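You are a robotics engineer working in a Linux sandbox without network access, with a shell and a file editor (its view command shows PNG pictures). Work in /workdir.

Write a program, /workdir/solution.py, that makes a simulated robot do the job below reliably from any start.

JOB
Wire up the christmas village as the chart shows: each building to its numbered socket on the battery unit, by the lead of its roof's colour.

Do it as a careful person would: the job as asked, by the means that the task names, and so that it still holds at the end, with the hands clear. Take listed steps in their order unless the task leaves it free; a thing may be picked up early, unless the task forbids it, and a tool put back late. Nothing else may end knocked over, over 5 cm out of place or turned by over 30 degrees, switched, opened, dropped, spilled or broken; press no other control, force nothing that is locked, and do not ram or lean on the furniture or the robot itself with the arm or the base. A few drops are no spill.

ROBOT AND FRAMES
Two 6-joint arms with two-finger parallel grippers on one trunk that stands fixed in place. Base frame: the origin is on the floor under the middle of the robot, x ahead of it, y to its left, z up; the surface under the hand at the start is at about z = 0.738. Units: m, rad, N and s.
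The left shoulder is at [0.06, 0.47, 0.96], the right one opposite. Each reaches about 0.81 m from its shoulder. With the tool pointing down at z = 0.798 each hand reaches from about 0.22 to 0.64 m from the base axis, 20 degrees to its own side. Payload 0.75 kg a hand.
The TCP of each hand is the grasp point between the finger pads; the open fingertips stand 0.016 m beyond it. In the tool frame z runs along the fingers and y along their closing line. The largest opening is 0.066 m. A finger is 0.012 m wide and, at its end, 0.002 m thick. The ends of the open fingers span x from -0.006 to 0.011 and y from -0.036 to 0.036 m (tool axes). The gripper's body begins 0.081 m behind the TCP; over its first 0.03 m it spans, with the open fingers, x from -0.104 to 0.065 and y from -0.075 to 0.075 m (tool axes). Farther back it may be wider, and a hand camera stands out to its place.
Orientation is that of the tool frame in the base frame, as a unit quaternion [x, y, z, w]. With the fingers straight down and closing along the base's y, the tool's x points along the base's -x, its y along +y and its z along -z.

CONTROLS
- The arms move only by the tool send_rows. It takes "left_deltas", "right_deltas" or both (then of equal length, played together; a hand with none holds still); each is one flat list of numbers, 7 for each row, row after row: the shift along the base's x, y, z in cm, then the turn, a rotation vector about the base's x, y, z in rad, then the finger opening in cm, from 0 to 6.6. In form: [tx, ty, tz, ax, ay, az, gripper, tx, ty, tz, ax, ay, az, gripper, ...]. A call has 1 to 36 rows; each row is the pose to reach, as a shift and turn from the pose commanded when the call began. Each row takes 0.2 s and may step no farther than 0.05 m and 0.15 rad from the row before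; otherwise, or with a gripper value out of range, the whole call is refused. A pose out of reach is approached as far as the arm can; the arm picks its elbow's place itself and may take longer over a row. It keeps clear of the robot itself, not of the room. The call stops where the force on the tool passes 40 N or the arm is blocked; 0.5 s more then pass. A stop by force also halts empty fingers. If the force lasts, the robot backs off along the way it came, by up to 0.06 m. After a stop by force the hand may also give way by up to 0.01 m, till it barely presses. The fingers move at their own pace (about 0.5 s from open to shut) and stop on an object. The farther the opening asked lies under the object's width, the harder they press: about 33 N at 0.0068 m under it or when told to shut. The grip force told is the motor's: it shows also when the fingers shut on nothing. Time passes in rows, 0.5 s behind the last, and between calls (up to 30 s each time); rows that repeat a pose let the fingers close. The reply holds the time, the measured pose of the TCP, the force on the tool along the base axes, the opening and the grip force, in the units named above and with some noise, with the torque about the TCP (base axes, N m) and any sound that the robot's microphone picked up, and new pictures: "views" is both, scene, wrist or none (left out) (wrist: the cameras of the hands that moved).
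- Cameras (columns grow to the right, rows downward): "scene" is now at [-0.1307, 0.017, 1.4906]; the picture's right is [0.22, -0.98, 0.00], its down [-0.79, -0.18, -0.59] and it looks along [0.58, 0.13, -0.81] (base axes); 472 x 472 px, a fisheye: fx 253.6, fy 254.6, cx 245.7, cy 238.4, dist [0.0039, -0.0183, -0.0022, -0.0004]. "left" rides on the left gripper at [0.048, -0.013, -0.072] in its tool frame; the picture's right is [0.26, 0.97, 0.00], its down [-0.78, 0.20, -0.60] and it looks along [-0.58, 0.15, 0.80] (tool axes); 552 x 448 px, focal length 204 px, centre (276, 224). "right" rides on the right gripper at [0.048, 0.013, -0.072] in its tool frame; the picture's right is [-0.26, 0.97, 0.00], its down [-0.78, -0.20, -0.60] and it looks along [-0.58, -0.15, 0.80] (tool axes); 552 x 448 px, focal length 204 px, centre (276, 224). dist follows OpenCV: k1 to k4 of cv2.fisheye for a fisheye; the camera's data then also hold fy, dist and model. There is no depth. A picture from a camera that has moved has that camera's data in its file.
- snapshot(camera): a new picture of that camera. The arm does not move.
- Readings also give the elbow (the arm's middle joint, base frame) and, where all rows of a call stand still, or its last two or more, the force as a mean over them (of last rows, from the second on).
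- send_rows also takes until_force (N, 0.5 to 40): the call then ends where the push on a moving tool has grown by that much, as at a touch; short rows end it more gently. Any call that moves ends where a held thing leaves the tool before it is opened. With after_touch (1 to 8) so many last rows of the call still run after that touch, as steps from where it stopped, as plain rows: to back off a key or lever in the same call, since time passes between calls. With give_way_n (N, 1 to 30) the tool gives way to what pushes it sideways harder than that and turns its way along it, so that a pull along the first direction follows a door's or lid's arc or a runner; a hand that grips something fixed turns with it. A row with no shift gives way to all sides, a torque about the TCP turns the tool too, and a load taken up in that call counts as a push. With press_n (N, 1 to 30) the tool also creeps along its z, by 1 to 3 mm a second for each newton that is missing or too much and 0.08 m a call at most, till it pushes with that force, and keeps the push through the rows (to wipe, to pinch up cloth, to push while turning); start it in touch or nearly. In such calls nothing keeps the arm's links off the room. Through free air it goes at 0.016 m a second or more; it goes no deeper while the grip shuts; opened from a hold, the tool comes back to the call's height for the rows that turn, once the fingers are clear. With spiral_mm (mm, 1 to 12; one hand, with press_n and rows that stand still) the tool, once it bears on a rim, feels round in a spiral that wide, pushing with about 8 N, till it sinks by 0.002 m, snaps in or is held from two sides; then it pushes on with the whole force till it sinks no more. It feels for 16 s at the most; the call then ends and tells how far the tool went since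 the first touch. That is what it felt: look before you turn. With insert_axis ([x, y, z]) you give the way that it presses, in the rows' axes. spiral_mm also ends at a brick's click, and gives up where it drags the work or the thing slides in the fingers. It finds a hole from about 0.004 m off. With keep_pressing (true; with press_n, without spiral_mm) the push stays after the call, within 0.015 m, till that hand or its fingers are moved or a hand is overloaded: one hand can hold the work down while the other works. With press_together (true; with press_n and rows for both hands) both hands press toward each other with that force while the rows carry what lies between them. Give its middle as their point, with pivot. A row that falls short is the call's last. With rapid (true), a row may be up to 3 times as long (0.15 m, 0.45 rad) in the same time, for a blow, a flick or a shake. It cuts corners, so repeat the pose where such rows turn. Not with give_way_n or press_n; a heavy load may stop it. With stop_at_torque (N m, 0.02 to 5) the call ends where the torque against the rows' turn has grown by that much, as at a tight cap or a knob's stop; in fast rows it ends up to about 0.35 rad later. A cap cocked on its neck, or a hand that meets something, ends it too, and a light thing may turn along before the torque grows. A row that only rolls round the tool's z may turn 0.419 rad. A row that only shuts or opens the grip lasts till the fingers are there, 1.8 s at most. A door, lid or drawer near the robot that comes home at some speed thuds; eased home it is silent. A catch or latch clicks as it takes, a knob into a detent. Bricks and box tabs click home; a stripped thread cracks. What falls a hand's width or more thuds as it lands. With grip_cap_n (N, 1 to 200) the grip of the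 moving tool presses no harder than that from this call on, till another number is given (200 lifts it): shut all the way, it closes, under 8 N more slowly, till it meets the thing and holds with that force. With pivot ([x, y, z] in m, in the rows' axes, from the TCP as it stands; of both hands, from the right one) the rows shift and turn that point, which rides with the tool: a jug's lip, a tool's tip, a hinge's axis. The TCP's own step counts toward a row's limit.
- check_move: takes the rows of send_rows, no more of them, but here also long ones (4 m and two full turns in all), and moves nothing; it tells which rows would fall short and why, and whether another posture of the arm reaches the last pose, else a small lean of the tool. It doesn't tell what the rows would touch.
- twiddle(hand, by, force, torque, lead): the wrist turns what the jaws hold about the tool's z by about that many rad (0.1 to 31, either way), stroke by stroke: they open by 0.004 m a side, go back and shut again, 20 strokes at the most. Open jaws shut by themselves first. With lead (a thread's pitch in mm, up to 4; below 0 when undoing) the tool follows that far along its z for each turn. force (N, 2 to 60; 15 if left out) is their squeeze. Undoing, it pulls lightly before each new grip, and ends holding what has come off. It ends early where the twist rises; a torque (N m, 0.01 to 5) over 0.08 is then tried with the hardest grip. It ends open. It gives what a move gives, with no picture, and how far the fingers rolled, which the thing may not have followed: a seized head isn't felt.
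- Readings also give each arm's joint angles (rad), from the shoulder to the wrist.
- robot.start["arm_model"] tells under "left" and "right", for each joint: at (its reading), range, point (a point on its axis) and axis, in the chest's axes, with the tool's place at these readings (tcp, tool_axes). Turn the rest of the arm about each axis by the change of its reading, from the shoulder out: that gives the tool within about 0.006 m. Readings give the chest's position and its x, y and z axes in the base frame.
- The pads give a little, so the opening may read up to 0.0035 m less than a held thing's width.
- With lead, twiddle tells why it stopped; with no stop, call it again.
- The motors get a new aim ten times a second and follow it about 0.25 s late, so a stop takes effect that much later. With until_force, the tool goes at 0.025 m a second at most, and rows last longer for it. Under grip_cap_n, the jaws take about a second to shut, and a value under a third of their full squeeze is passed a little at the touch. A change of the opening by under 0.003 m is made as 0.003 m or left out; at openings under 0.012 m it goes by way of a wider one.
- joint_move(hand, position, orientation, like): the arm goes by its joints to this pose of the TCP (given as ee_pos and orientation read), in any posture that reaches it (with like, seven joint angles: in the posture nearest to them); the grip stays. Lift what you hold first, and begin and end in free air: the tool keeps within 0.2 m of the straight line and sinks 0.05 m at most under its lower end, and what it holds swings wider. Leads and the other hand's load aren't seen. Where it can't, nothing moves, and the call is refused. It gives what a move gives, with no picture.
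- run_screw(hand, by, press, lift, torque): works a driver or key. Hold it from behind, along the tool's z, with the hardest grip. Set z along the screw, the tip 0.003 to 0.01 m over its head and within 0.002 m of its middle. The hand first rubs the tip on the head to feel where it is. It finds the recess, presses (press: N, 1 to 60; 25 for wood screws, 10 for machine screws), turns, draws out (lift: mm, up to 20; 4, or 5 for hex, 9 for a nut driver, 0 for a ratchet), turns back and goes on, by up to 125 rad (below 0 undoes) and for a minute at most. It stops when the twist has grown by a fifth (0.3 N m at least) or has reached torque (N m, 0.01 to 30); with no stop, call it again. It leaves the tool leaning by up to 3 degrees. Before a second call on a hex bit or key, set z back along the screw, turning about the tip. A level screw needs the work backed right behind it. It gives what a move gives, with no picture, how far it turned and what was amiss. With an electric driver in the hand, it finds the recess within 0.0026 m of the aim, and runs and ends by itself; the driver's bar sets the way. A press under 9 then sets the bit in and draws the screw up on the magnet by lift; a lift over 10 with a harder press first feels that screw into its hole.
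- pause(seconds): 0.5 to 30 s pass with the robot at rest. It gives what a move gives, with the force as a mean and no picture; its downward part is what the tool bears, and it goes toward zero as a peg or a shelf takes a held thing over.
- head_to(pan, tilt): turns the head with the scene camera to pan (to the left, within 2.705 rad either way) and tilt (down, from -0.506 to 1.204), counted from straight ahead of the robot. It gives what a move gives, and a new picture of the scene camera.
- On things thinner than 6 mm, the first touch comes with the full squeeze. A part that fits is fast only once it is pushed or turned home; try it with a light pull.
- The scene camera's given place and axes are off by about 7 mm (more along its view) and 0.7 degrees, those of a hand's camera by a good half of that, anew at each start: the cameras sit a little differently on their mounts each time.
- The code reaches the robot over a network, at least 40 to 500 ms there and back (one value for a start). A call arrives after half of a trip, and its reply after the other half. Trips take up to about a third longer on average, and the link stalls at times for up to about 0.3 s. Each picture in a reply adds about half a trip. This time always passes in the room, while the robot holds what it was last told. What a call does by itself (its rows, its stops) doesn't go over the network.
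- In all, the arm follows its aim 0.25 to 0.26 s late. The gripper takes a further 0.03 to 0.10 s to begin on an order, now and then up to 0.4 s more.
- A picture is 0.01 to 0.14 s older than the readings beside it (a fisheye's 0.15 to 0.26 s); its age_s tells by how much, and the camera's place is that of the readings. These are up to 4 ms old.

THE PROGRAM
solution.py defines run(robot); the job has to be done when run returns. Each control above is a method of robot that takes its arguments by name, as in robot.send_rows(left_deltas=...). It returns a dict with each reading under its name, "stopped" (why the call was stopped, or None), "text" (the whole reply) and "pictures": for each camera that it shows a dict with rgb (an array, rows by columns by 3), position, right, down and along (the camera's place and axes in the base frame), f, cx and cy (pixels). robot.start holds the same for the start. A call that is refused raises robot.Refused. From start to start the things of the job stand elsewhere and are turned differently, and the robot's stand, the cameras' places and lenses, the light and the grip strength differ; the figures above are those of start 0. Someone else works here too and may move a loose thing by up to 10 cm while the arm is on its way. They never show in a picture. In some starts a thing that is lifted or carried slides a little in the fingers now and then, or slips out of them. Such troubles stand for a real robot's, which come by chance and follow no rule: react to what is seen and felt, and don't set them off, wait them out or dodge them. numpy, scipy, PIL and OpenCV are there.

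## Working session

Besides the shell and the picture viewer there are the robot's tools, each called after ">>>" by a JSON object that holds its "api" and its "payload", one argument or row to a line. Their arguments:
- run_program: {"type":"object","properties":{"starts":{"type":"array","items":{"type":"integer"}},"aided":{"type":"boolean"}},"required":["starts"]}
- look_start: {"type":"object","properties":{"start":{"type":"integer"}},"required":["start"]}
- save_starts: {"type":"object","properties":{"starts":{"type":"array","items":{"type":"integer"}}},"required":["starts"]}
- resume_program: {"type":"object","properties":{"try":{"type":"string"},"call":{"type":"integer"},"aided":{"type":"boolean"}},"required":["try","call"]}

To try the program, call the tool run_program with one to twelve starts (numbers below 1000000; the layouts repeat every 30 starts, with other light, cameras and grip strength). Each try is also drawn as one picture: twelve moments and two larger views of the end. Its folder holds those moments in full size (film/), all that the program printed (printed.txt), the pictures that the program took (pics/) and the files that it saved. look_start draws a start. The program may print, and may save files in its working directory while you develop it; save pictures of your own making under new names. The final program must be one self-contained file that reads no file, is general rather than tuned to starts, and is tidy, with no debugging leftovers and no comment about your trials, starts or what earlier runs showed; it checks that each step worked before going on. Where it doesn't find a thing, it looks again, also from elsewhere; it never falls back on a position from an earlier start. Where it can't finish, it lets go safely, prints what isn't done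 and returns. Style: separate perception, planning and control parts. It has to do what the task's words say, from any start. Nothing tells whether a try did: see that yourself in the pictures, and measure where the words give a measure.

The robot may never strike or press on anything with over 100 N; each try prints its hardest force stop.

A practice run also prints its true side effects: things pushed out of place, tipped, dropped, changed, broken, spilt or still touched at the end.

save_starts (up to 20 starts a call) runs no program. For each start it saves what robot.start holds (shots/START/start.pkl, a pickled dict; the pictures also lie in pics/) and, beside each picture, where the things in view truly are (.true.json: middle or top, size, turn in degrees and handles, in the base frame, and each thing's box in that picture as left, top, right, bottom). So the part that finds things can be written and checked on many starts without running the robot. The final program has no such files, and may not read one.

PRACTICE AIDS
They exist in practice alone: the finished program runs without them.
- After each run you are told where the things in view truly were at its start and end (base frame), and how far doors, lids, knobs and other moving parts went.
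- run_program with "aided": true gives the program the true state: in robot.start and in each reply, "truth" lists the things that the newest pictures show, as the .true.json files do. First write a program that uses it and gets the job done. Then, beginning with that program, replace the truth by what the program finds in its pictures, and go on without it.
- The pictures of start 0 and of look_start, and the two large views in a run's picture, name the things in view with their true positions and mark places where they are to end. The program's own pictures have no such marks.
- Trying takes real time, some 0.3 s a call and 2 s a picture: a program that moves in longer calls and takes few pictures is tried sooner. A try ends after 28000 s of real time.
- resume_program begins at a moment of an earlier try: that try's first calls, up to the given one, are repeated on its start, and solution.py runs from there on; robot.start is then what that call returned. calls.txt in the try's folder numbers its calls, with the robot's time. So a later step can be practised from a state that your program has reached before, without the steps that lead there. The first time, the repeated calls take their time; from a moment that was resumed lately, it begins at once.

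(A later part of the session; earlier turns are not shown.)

```bash
cd /workdir/src; cat 55_handling.py
```

```text
# ----------------------------------------------------------------------------
# Control: one hand at work
# ----------------------------------------------------------------------------

# Where the pin is while the hole is looked at: before, over and beside it. The last three are for when cords hide it.
SIGHTING_STATIONS = [(0.04, 0.06, 0), (0, 0.045, 0), (0, 0.012, 0), (0.015, 0.03, 0), (0, 0.06, 0.02), (0, 0.06, -0.02)]
SLEEVE_AT = 0.018                           # from a plug's middle
PINCH_DEPTH = 0.0185                        # so far below a sleeve a held pin would end when the fingertips pinch it
CORD_CELLS = 18                             # how much of a held plug's portrait a cord covers at least
TUG = 3.2                                   # N; more than friction shows while the hand rises
HELD_BACK = 0.009                           # more than a free hand falls short of its aim
HARDEST_PUSH = 31                           # N; one step more still stays under the robot's own limit
RIGHTING = 2000                             # N for each metre that the pushing hand has drifted


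class Hand:
    """Looks at things with one arm, takes plugs, lays them down and plugs them in."""

    def __init__(self, arm, village):
        self.arm, self.village = arm, village
        self.planner = PlugPlanner(arm, village)
        self.grasp = self.held = self.origin = None       # the held plug: in the tool's frame, and as it lay
        self.parked = False
        self.snags = Counter()              # how often a cord has come along with a plug of each colour
        self.middles_seen = [0.0]           # where, between the fingers, the camera has shown held plugs

    def go(self, posture, low=False):
        path = self.planner.route(posture, self.held, low)
        if path is None:
            raise Setback(f"there is no clear way for the {self.arm.hand} arm")
        self.parked = False
        self.arm.travel(path)
        NOTE(" go", self.arm.hand, len(path), np.round(np.degrees(posture)))

    def begin(self, option, low=False):
        self.planner.tried.append(option.posture)
        self.go(option.posture, low)

    def park(self):
        if not self.parked:
            self.go(self.planner.rest_posture())
            self.parked = True

    def look_at(self, points, directions, distances):
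        """A view of all these points, or None."""
        postures = self.planner.viewpoints(points, directions, distances)
        if not postures:
            return None
        self.go(min(postures, key=lambda q: effort(q, self.arm.posture)))
        if self.arm.opening != WIDE_OPEN:
            self.arm.grip(WIDE_OPEN)
        return self.arm.look()

    def pick(self, plug, option):
        arm, grasp, crossed = self.arm, option.move, False
        NOTE("PICK", arm.hand, plug, np.degrees([grasp.dip, grasp.skew, grasp.lean]), option.cost)
        arm.grip(grasp.opening)
        self.begin(option)
        if self.village.lying(plug):
            plug, crossed = self.come_down_on(plug, grasp)
        else:
            for up in (JUST_OVER, 0.004, 0):
                arm.glide(grasp.pose(plug, 0, up), 0.006)
        arm.grip(0)
        NOTE("  shut", arm.reading("grip_width"), arm.reading("finger_force"), np.round((arm.pose.p - grasp.pose(plug).p) * 1e3, 1))
        if not arm.holds_plug():
            KEEP("miss", arm.look(), plug=plug)
            raise Setback(f"the fingers did not get the {plug.colour} plug alone")
        self.grasp = Grasp(np.arctan2(-arm.pose.R[2, 2], arm.pose.R[2, 0]), 0, grasp.sense)
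        self.held, self.origin = self.grasp.held(plug.colour), plug
        if crossed and self.planner.can_slide(plug, grasp, 0.035):
            self.carry(grasp.pose(plug, 0.035, 0.008), 0.006)
        self.carry(grasp.way(plug)[0])
        view = arm.look()
        self.check_grip(view)
        if self.carries_cord(view):
            self.shed_cord(taut=False)

    def carry(self, goal, pace=0.012):
        """Glide with a plug, and feel whether a cord holds it back."""
        self.arm.glide(goal, pace)
        if np.hypot(*(self.arm.pose.p - goal.p)[:2]) > HELD_BACK:
            self.shed_cord(taut=True)

    def shed_cord(self, taut):
        """Lay down a plug that has brought a cord along: by turns farther back, and where the cords have slack."""
        colour = self.held.colour
        NOTE("  SHED", taut)
        self.snags[colour] += 1
        self.origin = off_the_cord(self.origin, self.village, backward=not taut and self.snags[colour] % 2 == 1)
        self.lay()
        raise Setback(f"a cord has come along with the {colour} plug")

    def carries_cord(self, view):
        """Whether a cord shows at the held plug, and stays there as the hand moves aside."""
        arm = self.arm
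        suspect = cords_on(view, self.held.carried(arm.pose))
        if suspect.sum() > CORD_CELLS:
            _, across, along = arm.pose.R.T
            arm.glide(arm.pose.shifted(-0.015 * np.sign(across[0]) * across - 0.018 * along))
            view = arm.look()
            NOTE("  SUSPECT", suspect.sum())
            suspect = (mean_over(suspect, np.ones((3, 3))) > 0.1) & cords_on(view, self.held.carried(arm.pose))
            NOTE("  then", suspect.sum())
        return suspect.sum() > CORD_CELLS

    def come_down_on(self, plug, grasp):
        """Set the open fingers down round a lying plug; gives that as last seen, and whether cords cross it."""
        arm = self.arm
        view = arm.look()
        found = refind_plug(view, plug)
        KEEP("pick", view, plug=plug, found=found)
        if found is None:
            raise Setback(f"the {plug.colour} plug is not where it was seen")
        cords = cords_beside(view, Pose.level(found.middle + 0.004 * UP, yaw_of(grasp.sense * found.axis)))
        back = self.planner.run_up(found, grasp, cords)
        NOTE("  SHOVEL" if back else "  refound", back, np.round((found.middle - plug.middle) * 1e3, 1), round(found.score, 2), np.round(cords[::3] * 1e3))
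        arm.glide(grasp.pose(found, back, JUST_OVER))
        plug = refind_plug(arm.look(), found) or found
        if back:
            arm.touch_down(grasp.pose(plug, back), 0.005)
            rest = arm.pose.p[2] - grasp.pose(plug).p[2]
            arm.glide(grasp.pose(plug, 0, rest + 0.003), 0.004)
            arm.touch_down(grasp.pose(plug, 0, rest), 0.003)
        else:
            arm.touch_down(grasp.pose(plug), 0.005)
        return plug, np.any(abs(cords) < PLUG_HALF)

    def check_grip(self, view):
        if not self.arm.holds_plug():
            KEEP("lost", view)
            raise Setback(f"the {self.held.colour} plug slipped")
        self.held = held_plug(view, self.arm.mount, self.held)
        self.middles_seen.append(self.held.middle[1])
        self.held.middle[1] = np.median(self.middles_seen)
        NOTE("  held", np.round(self.held.middle * 1e3, 1), round(np.degrees(np.arctan2(self.held.axis[0], self.held.axis[2])), 1), round(self.held.score, 2))
        KEEP("held", view, held=self.held, pose=self.arm.pose)

    def lay(self, taker=None):
        """Put the held plug down, turned so that the taker can plug it in; with no taker, by a short, low way."""
        arm = self.arm
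        plug, option = self.planner.laying(self.origin, self.grasp, taker and taker.planner)
        if plug is None:
            raise Setback("there is no room to lay the plug down")
        NOTE("LAY", arm.hand, plug)
        self.begin(option, low=not taker)
        arm.glide(option.move.pose(plug, 0, JUST_OVER))
        arm.touch_down(option.move.pose(plug), 0.005)
        self.village.loose.insert(0, plug)
        self.let_go()
        return plug

    def draw_out(self, plug, option):
        """Draw a plug away from a wall that it lies against."""
        arm, pinch = self.arm, option.move
        NOTE("DRAW", arm.hand, plug, np.degrees(pinch.dip), pinch.side, option.cost)
        arm.grip(PINCH_OPENING)
        self.begin(option)
        plug = refind_plug(arm.look(), plug) or plug
        _, over, on, out = pinch.way(plug)
        arm.glide(over)
        KEEP("pinch", arm.look(), plug=plug)
        arm.touch_down(on, 0.006)
        arm.grip(0)
        NOTE("  pinched", arm.reading("grip_width"), np.round((arm.pose.p - on.p) * 1e3, 1))
        KEEP("pinch", arm.look(), plug=plug)
        arm.glide(arm.pose.shifted(out.p - on.p), 0.004)
        KEEP("pinch", arm.look(), plug=plug)
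        drawn = arm.reading("grip_width") > BODY_HALF
        self.let_go(PINCH_OPENING)
        if not drawn:
            raise Setback(f"the {plug.colour} plug could not be drawn into the open")
        self.village.loose.insert(0, replace(plug, middle=plug.middle + (out.p - on.p) * [1, 1, 0], score=1.0))

    def let_go(self, opening=RELEASE_OPENING):
        arm = self.arm
        arm.bear(0)
        arm.grip(opening)
        self.held = None
        self.withdraw()

    def withdraw(self):
        """Draw the fingers back from under any cord; among other cords the hand first rises, unless one tugs at it."""
        arm = self.arm
        for pose in self.planner.way_up() if self.held or self.planner.hemmed_in() else []:
            arm.glide(pose)
            if arm.reading("mean force")[2] < -TUG:
                NOTE("  TUG")
                break
        arm.glide(arm.pose.shifted(0.025 * UP - 0.05 * arm.pose.R[:, 2]))

    def recover(self):
        """After a setback: put down what is held, get clear of the work, and shun the move that failed."""
        self.planner.failed += self.planner.tried[-1:]
        with suppress(Setback):
            if self.held and self.arm.holds_plug():
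                if self.arm.pose.R[2, 0] < 0:
                    self.withdraw()
                self.lay(self)
                return
        with suppress(Setback):
            if not self.parked:
                self.let_go()

    def plug_in(self, end):
        arm = self.arm
        insertion, view = self.approach(end)
        hole = self.close_in(insertion, self.village.socket(end).p, view)
        arm.snapped = False
        for ahead in (-0.0014, -0.0034, 0.001):
            if self.enter(insertion, hole + ahead * heading(insertion.azimuth)):
                break
            arm.bear(0)
            arm.glide(arm.pose.shifted(0.008 * UP), 0.004)
            self.check_grip(arm.look())
        else:
            raise Setback("the pin did not find the socket")
        self.seat(insertion, hole)
        self.let_go()
        view = arm.look()
        KEEP("seated", view, hole=hole, end=end)
        if not (arm.snapped or plug_stands_in(view, hole, end.colour)) or shows_empty(view, hole):
            raise Setback("the plug did not stay in its socket")
        self.village.seated.add(end)
        if not arm.snapped:
            self.village.unsnapped.add(end)

    def approach(self, end):
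        """Bring the plug before its socket, also if that has been moved; gives the insertion and a view."""
        for _ in range(3):
            option = cheapest(self.planner.insertions(self.held, self.village.socket(end), 1.15), self.arm.posture)
            if option is None:
                break
            NOTE("INSERT", end, self.village.socket(end).p, round(np.degrees(option.move.azimuth)), option.cost)
            self.begin(option)
            view = self.arm.look()
            if follow_socket(view, self.village, end) < 2 * NOTABLE_SHIFT:
                return option.move, view
            NOTE("MOVED", end)
        raise Setback(f"the {self.arm.hand} hand can't bring the plug to its socket")

    def close_in(self, insertion, hole, view):
        """Bring the pin near the hole, looking at both on the way; gives the hole's place."""
        arm, rays, level = self.arm, [], hole[2]
        across = heading(insertion.azimuth + np.pi / 2)
        for count, (back, up, aside) in enumerate(SIGHTING_STATIONS):
            if count:
                self.carry(insertion.pose(self.held, hole + aside * across, back, up))
                view = arm.look()
            self.check_grip(view)
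            seen = sight_hole(view, hole, 0.007 if rays else 0.014)
            KEEP("hole", view, hole=hole, seen=seen)
            if seen is not None:
                rays.append((view.camera.p, seen))
                NOTE("  hole", np.round((seen - hole) * 1e3, 1), np.round(crossing(rays, level) * 1e3, 1))
                hole = crossing(rays, level)
            if count >= 2 and len(rays) >= 2:
                break
        if not rays:
            raise Setback("the socket is not to be seen")
        if count > 2:
            arm.glide(insertion.pose(self.held, hole, 0, 0.03))
            arm.glide(insertion.pose(self.held, hole, 0, 0.012))
        return hole

    def tip_from(self, hole):
        return self.arm.pose.to_world(self.held.tip) - hole

    def enter(self, insertion, hole):
        """Set the pin on the hole and work it in; tells whether it has gone in."""
        arm = self.arm
        for up in (0.007, 0.0045, 0.003, 0.003, 0.003):
            arm.glide(insertion.pose(self.held, hole, 0, up), 0.002)
            if up <= 0.003 and np.hypot(*self.tip_from(hole)[:2]) < 0.0007:
                break
        if np.hypot(*self.tip_from(hole)[:2]) > 0.006:
            raise Setback("something holds the hand back")
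        for up in (0, -0.002, -0.004):
            arm.glide(insertion.pose(self.held, hole, 0, up), 0.0015)
            if self.tip_from(hole)[2] - up > 0.0012:
                break
        touched = self.tip_from(hole)[2]
        for push in (4, 6.5, 9, 9):
            arm.bear(push, 0.002)
            if self.tip_from(hole)[2] < max(-0.0032, touched - 0.003):
                break
        NOTE("  ENTER", self.tip_from(hole)[2] < max(-0.0022, touched - 0.002), push, round(touched * 1e3, 1), np.round(self.tip_from(hole) @ turn(UP * insertion.azimuth) * 1e3, 1), _tilt(self))
        KEEP("entered", None, hole=hole, held=self.held, pose=arm.pose, arm=arm.hand, azimuth=insertion.azimuth)
        return self.tip_from(hole)[2] < max(-0.0022, touched - 0.002)

    def seat(self, insertion, hole):
        """Push the plug till it snaps home; if it slides in the fingers or jams, press on its shoulder."""
        arm = self.arm
        with suppress(Setback):
            self.push(0.008)
        self.held = self.grasp.held(self.held.colour)
        if not arm.snapped:
            with suppress(Setback):
                arm.grip(RELEASE_OPENING)
                self.press_shoulder(insertion, Plug(self.held.colour, hole + HALF_SEATED * UP, -UP))
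        for beyond in (0.001, 0.001, 0.004, -0.003, 0.002, 0):
            with suppress(Setback):
                plug = None if arm.snapped else self.look_over(insertion, hole)
                if plug is None:
                    return
                self.press_shoulder(insertion, plug, beyond)

    def press_shoulder(self, insertion, plug, beyond=0.0):
        """Pinch a standing plug's sleeve, bring that over its pin (or so far beyond), and push."""
        arm, sleeve = self.arm, plug.middle - SLEEVE_AT * plug.axis
        for pace in (0.006, 0.002, 0.002):
            arm.glide(insertion.pose(self.held, sleeve, 0, -PINCH_DEPTH), pace)
        arm.grip(0)
        NOTE("  SHOULDER", arm.reading("grip_width"), _tilt(self))
        shift = (plug.tip - sleeve) * [0.9, 0.9, 0] + beyond * heading(insertion.azimuth)
        if np.linalg.norm(shift) > 0.0025:
            upright = arm.pose.shifted(shift)
            for _ in range(2):
                arm.glide(upright, 0.002)
            NOTE("  righted", arm.reading("grip_width"), _tilt(self))
        if arm.reading("grip_width") > 0.0006:
            self.push(0.016)

    def look_over(self, insertion, hole):
        """Let go of a plug that stands in a socket, and look at it on the way up; gives it as it leans, or None."""
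        arm, views = self.arm, []
        arm.grip(RELEASE_OPENING)
        for up in (0.005, 0.022, 0.04):
            arm.glide(insertion.pose(self.held, hole, 0, up), 0.006)
            views.append(arm.look())
            KEEP("over", views[-1], hole=hole, colour=self.held.colour)
        plug = standing_plug(views, hole, self.held.colour)
        NOTE("  STANDS", np.round((plug.middle - hole) * 1e3, 1), np.round(np.degrees(plug.axis[:2]), 1), round(plug.score, 2), _tilt(self))
        return None if plug.score < 0.2 or shows_empty(views[-1], hole) else plug

    def push(self, depth):
        """Push down ever harder, without drifting aside, till the plug snaps in or the hand has sunk so far."""
        arm, start = self.arm, self.arm.pose.p
        for push in range(5, 36, 3):
            drift = arm.pose.p - start
            if arm.snapped or drift[2] < -depth or arm.reading("mean force")[2] > HARDEST_PUSH:
                break
            arm.bear(push, aside=np.clip(-RIGHTING * drift * [1, 1, 0], -5, 5))
            NOTE("  press", push, np.round((arm.pose.p - start) * 1e3, 1), arm.reading("mean force"), _tilt(self), arm.reading("grip_width"))
        arm.bear(0)
        NOTE("  HOME", arm.snapped, push - 3, np.round((arm.pose.p - start) * 1e3, 1), _tilt(self))
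```

```bash
cd /workdir/src; cat 42_grasps.py 40_planning.py
```

```text
# ----------------------------------------------------------------------------
# Planning: how to take a plug and how to put it in
# ----------------------------------------------------------------------------
# The fingers take a lying plug from behind, at a slant. Tipped by a right angle, the hand then
# holds it pin down, with the camera looking at pin and socket.

FINGERTIP = np.array([FINGER[0, 1], 0, FINGER[0, 0]])       # the edge that touches the table
DIPS, MOVING_DIPS = np.radians([48, 53, 57]), np.radians([48, 66, 84])
SKEWS = np.radians([0, 13, -13, 26, -26])
LEANS, WALL_LEANS = np.radians([0, 18, -18]), np.radians([24, -24])
RELEASE_OPENING, PINCH_OPENING = 0.024, 0.038
JUST_OVER = 0.018                           # the height at which fingertips pass over a lying plug
TETHER = 0.36                               # how far from its seated end a lead's other plug may be laid

# The room for a move: clearance from obstacles, stretch of the arm, bend of the wrist, margin of the joints.
AMPLE, SCANT = np.array([0.01, 0.568, 0.45, 0.12]), np.array([0.001, MOST_STRETCH, LEAST_BEND, 0.06])
RISKS = np.array([4.5, 2.5, 1.6, 3.5])


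@dataclass
class Grasp:
    """The fingers' slant below the level, and their turn against the plug, which shutting undoes."""
    dip: float
    skew: float = 0.0
    sense: int = 1                          # -1 if they come from the pin's side
    lean: float = 0.0                       # to one side, about the plug's axis
    aside: float = 0.0                      # how far to that side of the plug's middle they come down

    @property
    def opening(self):
        return 0.026 + 0.01 * abs(self.skew) - 0.014 * abs(self.lean)

    @property
    def cost(self):
        return 5 * abs(self.skew) + 12 * abs(self.lean) + (1 - self.sense) * np.cos(self.dip)

    def held(self, colour):
        axis = np.array([np.sin(self.dip), 0, np.cos(self.dip)])
        return Plug(colour, FINGERTIP + PLUG_RADIUS * np.cross([0, 1, 0], axis) + 0.0005 * axis, self.sense * axis)

    def pose(self, plug, back=0.0, up=0.0):
        """So far behind and over a lying plug; leaning fingers come down at their lean till they are just over it."""
        along = self.sense * heading(yaw_of(plug.axis) + self.skew)
        leaning = turn(self.lean * along)
        axes = leaning @ frame_from(along * np.cos(self.dip) - UP * np.sin(self.dip), UP)
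        raised = (min(up, JUST_OVER) + abs(self.lean) * self.opening / 2) * UP + max(up - JUST_OVER, 0) * leaning @ UP
        back *= self.sense * heading(yaw_of(plug.axis))
        aside = self.aside * max(up / JUST_OVER, 1) * np.sign(self.lean) * np.cross(along, UP)
        return Pose(plug.middle - axes @ self.held(plug.colour).middle - back + aside + raised, axes)

    def way(self, plug):
        """Down to a plug; it is lifted by the same way, never pin first, as the pin would hook cords."""
        return [self.pose(plug, 0.03 * max(self.sense, 0), 0.055), self.pose(plug, 0, JUST_OVER), self.pose(plug)]


@dataclass
class Pinch:
    """A hold on both ends of a lying plug's body, from one side: no finger has to get between it and a wall."""
    dip: float                              # over a right angle, the hand leans toward its camera
    side: int

    def pose(self, plug, out=0.0, up=0.0):
        """With the fingertips so far to the hand's side of the plug, and so far over its pin and sleeve."""
        along = heading(yaw_of(plug.axis) + self.side * np.pi / 2)
        axes = frame_from(along * np.cos(self.dip) - UP * np.sin(self.dip), along)
        outward = -heading(yaw_of(axes[:, 2]))
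        return Pose(plug.middle - axes @ (FINGERTIP + [0.005, 0, 0.003]) + (out + 0.0015) * outward + up * UP, axes)

    def way(self, plug):
        """Down to a plug, and out into the open with it."""
        return [self.pose(plug, 0.03, 0.055), self.pose(plug, 0, 0.012), self.pose(plug), self.pose(plug, 0.03, 0.002)]


PLUGGING_GRASPS = [Grasp(dip, skew) for dip, skew in product(DIPS, SKEWS)]
MOVING_GRASPS = [Grasp(*kind) for kind in product(MOVING_DIPS, SKEWS, (1, -1), LEANS)]
WALL_GRASPS = [Grasp(*kind, aside=0.006) for kind in product(MOVING_DIPS, SKEWS, (1, -1), WALL_LEANS)]
PINCHES = [Pinch(dip, side) for dip, side in product(np.radians([52, 62, 72, 104]), (1, -1))]


@dataclass
class Insertion:
    """The direction in which the fingers lean while they put a plug in."""
    azimuth: float

    def pose(self, held, hole, back=0.0, up=0.0):
        """With the pin's tip so far before and over the hole."""
        along = heading(self.azimuth)
        axes = frame_from(-UP, along) @ frame_from(held.axis, UP).T
        return Pose(hole - back * along + up * UP - axes @ held.tip, axes)

    def way(self, held, hole):
        return [self.pose(held, hole, 0.04, 0.06), self.pose(held, hole, 0, 0.045),
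                self.pose(held, hole, 0, BODY_HALF - PLUG_HALF)]


@dataclass
class Option:
    """A grasp or an insertion, the posture in which it begins, and how poor a choice it is."""
    move: object
    posture: np.ndarray
    cost: float


class PlugPlanner(Planner):
    def __init__(self, arm, village):
        super().__init__(arm, village)
        self.tried, self.failed = [], []    # postures in which moves of this attempt, and of failed ones, began

    def rated(self, move, way, opening, blocks, cost, tightest=1.0):
        """The options for going along these poses in free space."""
        stretch = max(self.kinematics.stretch(pose) for pose in way)
        if stretch > WRIST_REACH - 0.003 or not all(map(self.in_front, way)):
            return []
        first = self.kinematics.postures(way[0])[0]
        path = [self.kinematics.nearest(pose, first) for pose in way]
        room = np.array([AMPLE[0], stretch, min(q[4] for q in path), min(map(self.margin, path))])
        if ((AMPLE - room) / (AMPLE - SCANT)).max() < tightest:
            room[0] = min(self.clearance(q, opening, blocks) for q in path)
        tightness = np.maximum((AMPLE - room) / (AMPLE - SCANT), 0)
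        risk = tightness @ RISKS + 2 * sum(effort(first, q) < 0.2 for q in self.failed)
        return [Option(move, first, cost + risk)] if tightness.max() < tightest else []

    def obstacles(self, place, give):
        """The obstacles, with the top at this place lowered, as the fingertips are meant to come near it."""
        top = self.village.flat_under(place).top
        return [replace(block, top=top - give) if block.top == top and block.covers(place) else block
                for block in self.village.blocks()]

    def round_plug(self, plug):
        return self.obstacles(plug.middle, 0.01) + [other.block() for other in self.village.loose if other.score > SURE
                                                    and np.linalg.norm(other.middle - plug.middle) > 0.01]

    def grasps(self, plug, grasps, squeeze=0.0):
        blocks = [block.shrunk(squeeze) for block in self.round_plug(plug)]
        return [option for grasp in grasps
                for option in self.rated(grasp, grasp.way(plug), grasp.opening, blocks, grasp.cost)]

    def wall_grasps(self, plug):
        """The grasps in which a finger slides down a wall that a plug lies against."""
        return self.grasps(plug, WALL_GRASPS, 0.006)

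    def pinches(self, plug):
        """The ways to draw a plug off a wall, which the fingertips may brush."""
        blocks = [block.shrunk(0.003) for block in self.round_plug(plug)]
        return [option for pinch in PINCHES for option in self.rated(pinch, pinch.way(plug), PINCH_OPENING, blocks, 0)]

    def can_slide(self, plug, grasp, back):
        """Whether the fingers can go along the table between a plug and so far behind it."""
        way = [grasp.pose(plug, share * back, 0.003) for share in (1, 0.5)]
        return not grasp.aside and bool(self.rated(grasp, way, grasp.opening, self.round_plug(plug), 0))

    def run_up(self, plug, grasp, cords):
        """How far behind a plug the fingers should land, to slide under the cords that cross it."""
        return next((back for back in np.arange(0, 0.05, 0.004) if not np.any(abs(cords + back + 0.003) < 0.011)
                     and self.can_slide(plug, grasp, back)), 0.0)

    def insertions(self, held, socket, tightest=1.0):
        blocks = self.obstacles(socket.p, 0.004)
        insertions = [Insertion(socket.yaw + aside) for aside in np.radians(np.arange(-88, 89, 4))]
        return [option for insertion in insertions for option in self.rated(
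            insertion, insertion.way(held, socket.p), RELEASE_OPENING, blocks,
            (insertion.azimuth - socket.yaw)**2, tightest)]

    def grasps_for(self, plug, socket):
        """The grasps after which this arm can put the plug into the socket, at the cost of both."""
        grasps = self.grasps(plug, PLUGGING_GRASPS)
        after = {dip: self.insertions(Grasp(dip).held(plug.colour), socket) for dip in {g.move.dip for g in grasps}}
        return [replace(grasp, cost=grasp.cost + 8 * (grasp.move.dip - DIPS[0])
                        + min(cost_from(grasp.posture, option) for option in after[grasp.move.dip]))
                for grasp in grasps if after[grasp.move.dip]]

    def difficulty(self, end):
        """The cost of this arm's best insertion at an end; infinite if it has none."""
        socket = self.village.socket(end)
        return min((option.cost for dip in DIPS[::2]
                    for option in self.insertions(Grasp(dip).held(end.colour), socket)), default=np.inf)

    def free_places(self, origin):
        """Where on the table a plug may be laid that was taken at origin, each with its cost, cheapest first."""
        village = self.village
        places = np.array([[village.unit.p[0] + x, village.unit.p[1] + y, village.table + PLUG_RADIUS]
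                           for x, y in product(np.arange(-0.14, 0.09, 0.02), np.arange(-0.34, 0.35, 0.02))])
        others = village.blocks()[1:] + [plug.block() for plug in village.loose if plug.score]
        anchors = [village.socket(end).p for end in village.seated if end.colour == origin.colour]
        places = places[np.all([block.distance(places) > 0.032 for block in others]
                               + [np.linalg.norm(places - anchor, axis=1) < TETHER for anchor in anchors], 0)]
        own = replace(origin.block(), x=(-0.09, 0.03)).covers(village.cords, 0.01)
        crowded = (np.linalg.norm(places[:, None] - village.cords[~own], axis=-1) < 0.024).sum(1)
        costs = np.polyval([120, 15, 0], np.linalg.norm(places - origin.middle, axis=1)) + 3 * ramp(crowded, 1, 6)
        return [(places[i], costs[i]) for i in np.argsort(costs)]

    def taking_cost(self, plug):
        return min((option.cost for option in self.grasps(plug, PLUGGING_GRASPS[:1])), default=20)

    def winding_cost(self, posture):
        """A hand that turns far round the vertical on its way to a posture winds up the held plug's cord."""
        axes = [self.kinematics.forward(q).R for q in np.linspace(self.arm.posture, posture, 7)]
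        return 3 * max(abs(sum(rotvec_of(b @ a.T)[2] for a, b in zip(axes, axes[1:]))) - 2, 0)

    def laying(self, origin, grasp, taker):
        """How to lay the held plug near its origin; with a taker, best so that the taker's arm can plug it in."""
        root, best = origin.middle - 0.12 * origin.axis, (np.inf, None, None)
        for place, toil in self.free_places(origin):
            for bend in np.radians(sorted(range(-160, 181, 20), key=abs)):
                if toil + 1.5 * abs(bend) + 1 > best[0]:
                    break
                plug, sprung = (Plug(origin.colour, place, heading(yaw_of(place - root) + share * bend), 1.0)
                                for share in (1, 0.8))
                for option in self.grasps(plug, [grasp]):
                    taking = taker.taking_cost(sprung) if taker else 0
                    cost = toil + 1.5 * abs(bend) + option.cost + self.winding_cost(option.posture) + taking
                    best = min(best, (cost, plug, option), key=lambda entry: entry[0])
        return best[1:]


def cost_from(posture, option):
    return option.cost + 0.6 * effort(posture, option.posture)


def cheapest(options, posture):
    return min(options, key=lambda option: cost_from(posture, option), default=None)


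def off_the_cord(plug, village, backward):
    """Where to lay a plug that has brought a cord along: farther back, or nearer to where all the cords end."""
    direction = -plug.axis if backward else heading(yaw_of(village.unit.p - plug.middle))
    return replace(plug, middle=plug.middle + 0.06 * direction)


def inner_first(plugs, socket):
    """A lead's plugs, first the one on the socket's side: its cord won't be drawn across the other."""
    across = np.cross(UP, sum(plug.axis for plug in plugs))
    across *= np.sign(across @ (socket.p - np.mean([plug.middle for plug in plugs], 0)))
    return sorted(plugs, key=lambda plug: -plug.middle @ across)


def working_order(village):
    """One side of the table after the other, each from its farthest lead on, so that few cords fall on loose plugs."""
    def turn_of(colour):
        return village.side(colour), -max((plug.middle[0] for plug in village.plugs(colour, LIKELY)), default=0)

    return [End(colour, at_unit) for colour, at_unit in product(sorted(village.buildings, key=turn_of), (False, True))]


def next_end(pending, village, arms):
    """The first of these ends whose plug won't stand in the way to a building that still needs its own."""
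    def difficulty(end, seated):
        return min(PlugPlanner(arm, replace(village, seated=seated)).difficulty(end) for arm in arms)

    def in_the_way(end):
        return any(difficulty(other, village.seated | {end}) > max(3, difficulty(other, village.seated) + 1)
                   for other in pending if not other.at_unit)

    return next(end for end in pending if not (end.at_unit and in_the_way(end)))
# ----------------------------------------------------------------------------
# Planning: postures, routes and places to look from
# ----------------------------------------------------------------------------

JOINT_MARGIN = 0.1
MOST_STRETCH = 0.596
LEAST_BEND = 0.25                           # rows can't follow a wrist that is nearly straight
FOREARM_RADIUS = 0.045
OVER_CORDS = 0.145                          # the height at which a held plug passes over arched cords
ARCH = 0.09                                 # how far from its plug such an arch may stand
GAZE = unit([0.0, -0.62, 1.0])              # in the camera's frame, into the part free of fingers


class Planner:
    """Chooses one arm's motions among the known obstacles. Postures are true joint angles."""

    def __init__(self, arm, village):
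        self.arm, self.village, self.kinematics = arm, village, arm.kinematics
        shoulder = Pose(self.kinematics.shoulder)
        self.body = [Block(shoulder, (-1, 0.123), (-2, 2), shoulder.p[2] - 0.128),      # the plate under the arms
                     Block(shoulder, (-0.1, 0.1), (-0.11, 0.11), shoulder.p[2] + 0.04)]

    def margin(self, q):
        return self.kinematics.margin(q - self.arm.calibration.offsets)

    def postures(self, pose, any_bend=False):
        return [q for q in self.kinematics.postures(pose) if self.margin(q) > JOINT_MARGIN
                and (any_bend or q[4] > LEAST_BEND) and self.kinematics.stretch(pose) < MOST_STRETCH]

    def clearance(self, q, opening, blocks):
        """The least distance of the hand and the forearm from the obstacles."""
        tool, _, places = self.kinematics.chain(q)
        hand, forearm = tool.to_world(hand_points(opening)), np.linspace(places[2], places[3], 10)
        points = np.vstack([hand, forearm])
        radii = np.r_[np.zeros(len(hand)), np.full(len(forearm), FOREARM_RADIUS)]
        lowest = (points[:, 2] - radii).min()
        read = self.kinematics.forward(q - self.arm.calibration.offsets).to_world(hand_points(opening))
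        return min([(block.distance(points) - radii).min() for block in blocks if block.top > lowest - 0.05]
                   + [2 * block.distance(read).min() for block in self.body] + [0.05])

    def legs(self, start, goal, stray, depth=4):
        """Postures between which even joint motion keeps the TCP near the straight line."""
        forward = self.kinematics.forward
        middle = (forward(start).p + forward(goal).p) / 2
        off = forward((start + goal) / 2).p - middle
        if depth == 0 or (np.linalg.norm(off) < stray and off[2] > -0.03):
            return [goal]
        halfway = self.kinematics.placed(middle, (start + goal)[3:] / 2)
        return self.legs(start, halfway, stray, depth - 1) + self.legs(halfway, goal, stray, depth - 1)

    def hemmed_in(self):
        """Whether the camera hangs under the hand where the cord of a seated plug may arch."""
        tool, sockets = self.arm.pose, map(self.village.socket, self.village.seated)
        camera = tool.to_world(CAMERA_BACK)
        return tool.R[2, 0] < 0 and any(np.hypot(*(socket.p - camera)[:2]) < ARCH for socket in sockets)

    def way_up(self):
        """The poses by which the camera rises ahead of arched cords, which it would hook on going back."""
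        tool = self.arm.pose
        ahead = np.clip(MOST_STRETCH + 0.004 - self.kinematics.stretch(tool), 0, 0.012) * heading(yaw_of(tool.R[:, 2]))
        return [tool.shifted(min(up / 0.02, 1) * ahead + up * UP) for up in (0.012, 0.02, 0.032, 0.044, 0.056)]

    def route(self, goal, held, low):
        """A clear way from here, over the cords unless it is to be low; with a plug it keeps near the straight line."""
        start, blocks, opening = self.arm.posture, self.village.blocks(), self.arm.opening
        stray, room = (0.03, 0.04) if held else (0.1, 0.03)
        ends = [(self.kinematics.forward(q).p, q[3:]) for q in (start, goal)]
        wanted = min(room, *(self.clearance(q, opening, blocks) - 0.003 for q in (start, goal)))
        lowest = self.village.table + OVER_CORDS
        level = max(lowest, *(place[2] for place, _ in ends))
        heights = [lowest, *(level + np.array([0.01, 0.04, 0.08, 0.13, 0.2])), 0]
        best = (-np.inf, None)
        for height, share in product(sorted(heights) if low else heights, (1, 0.3)):
            stops = [start, *(self.kinematics.placed(np.r_[place[:2], height], wrist)
                              for place, wrist in ends if height > place[2] + 0.01), goal]
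            path = [q for a, b in zip(stops, stops[1:]) for q in self.legs(a, b, stray * share)]
            swept = np.vstack([np.linspace(a, b, 2 + int(effort(a, b) / 0.12)) for a, b in zip([start] + path, path)])
            clearance = min(self.clearance(q, opening, blocks) for q in swept[1:])
            if min(map(self.margin, path)) < 0.02:
                continue
            if clearance >= wanted:
                return path
            best = max(best, (clearance, path), key=lambda option: option[0])
        return best[1] if best[0] > min(0, wanted) else None

    def rest_posture(self):
        """Fingers down, close before the shoulder: clear of the table, the other arm and the head's view."""
        place = self.kinematics.shoulder + [0.24, 0.03 * SIDE[self.arm.hand], 0.09]
        return self.kinematics.postures(Pose(place, frame_from(-UP, -heading(0))))[0]

    def viewpoints(self, points, directions, distances, any_bend=False):
        """Postures from which the open hand's camera sees all the points."""
        target, blocks, mount = np.mean(points, 0), self.village.blocks(), self.arm.mount
        free, aimed = self.arm.free_pixels(WIDE_OPEN), frame_from(GAZE, np.array([1.0, 0, 0])).T
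        found = []
        for direction, distance, spin in product(directions, distances, np.radians(np.arange(0, 360, 30))):
            axes = frame_from(direction, heading(0.1)) @ turn(UP * spin) @ aimed
            camera = Pose(target - direction * distance, axes)
            tool = camera * mount.inverse()
            pixels = self.arm.lens.pixels(camera.to_local(points)).astype(int)
            if tool.R[2, 2] > -0.15 or (pixels < 8).any() or (pixels >= self.arm.lens.size - 8).any():
                continue
            if free[pixels[:, 1], pixels[:, 0]].all() and self.in_front(tool):
                found += [q for q in self.postures(tool, any_bend) if self.clearance(q, WIDE_OPEN, blocks) > 0.02]
        return found

    def in_front(self, tool):
        """Whether the hand and wrist keep well away from the robot's own trunk and shoulder."""
        ends = np.array([tool.p, tool.p - tool.R[:, 2] * WRIST_TO_TCP]) - self.kinematics.shoulder
        return ends[:, 0].min() > 0.08 and np.linalg.norm(ends[:, :2], axis=1).min() > 0.2


def looking_down(azimuths, dips):
    """Directions of view for all pairs of these angles, given in degrees."""
    return [heading(a) * np.cos(d) - UP * np.sin(d) for a, d in product(np.radians(azimuths), np.radians(dips))]


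def effort(a, b):
    """About how long it takes from one posture to another."""
    return float(np.linalg.norm((a - b) * [2, 2, 2, 1, 1, 1]))


def varied(postures, start, count):
    """Some postures that differ as much as can be, in an order that makes a short tour."""
    weighted = np.array(postures) * [3, 3, 3, 1, 1.5, 0.7]
    chosen = [int(np.argmin([effort(q, start) for q in postures]))]
    while len(chosen) < min(count, len(postures)):
        chosen.append(int(np.linalg.norm(weighted[:, None] - weighted[chosen], axis=-1).min(1).argmax()))
    tour = [start] + [postures[i] for i in chosen]
    for _, (i, j) in product(range(4), combinations(range(1, len(tour) + 1), 2)):
        other = tour[:i] + tour[i:j][::-1] + tour[j:]
        if sum(map(effort, other, other[1:])) < sum(map(effort, tour, tour[1:])):
            tour = other
    return tour[1:]
```

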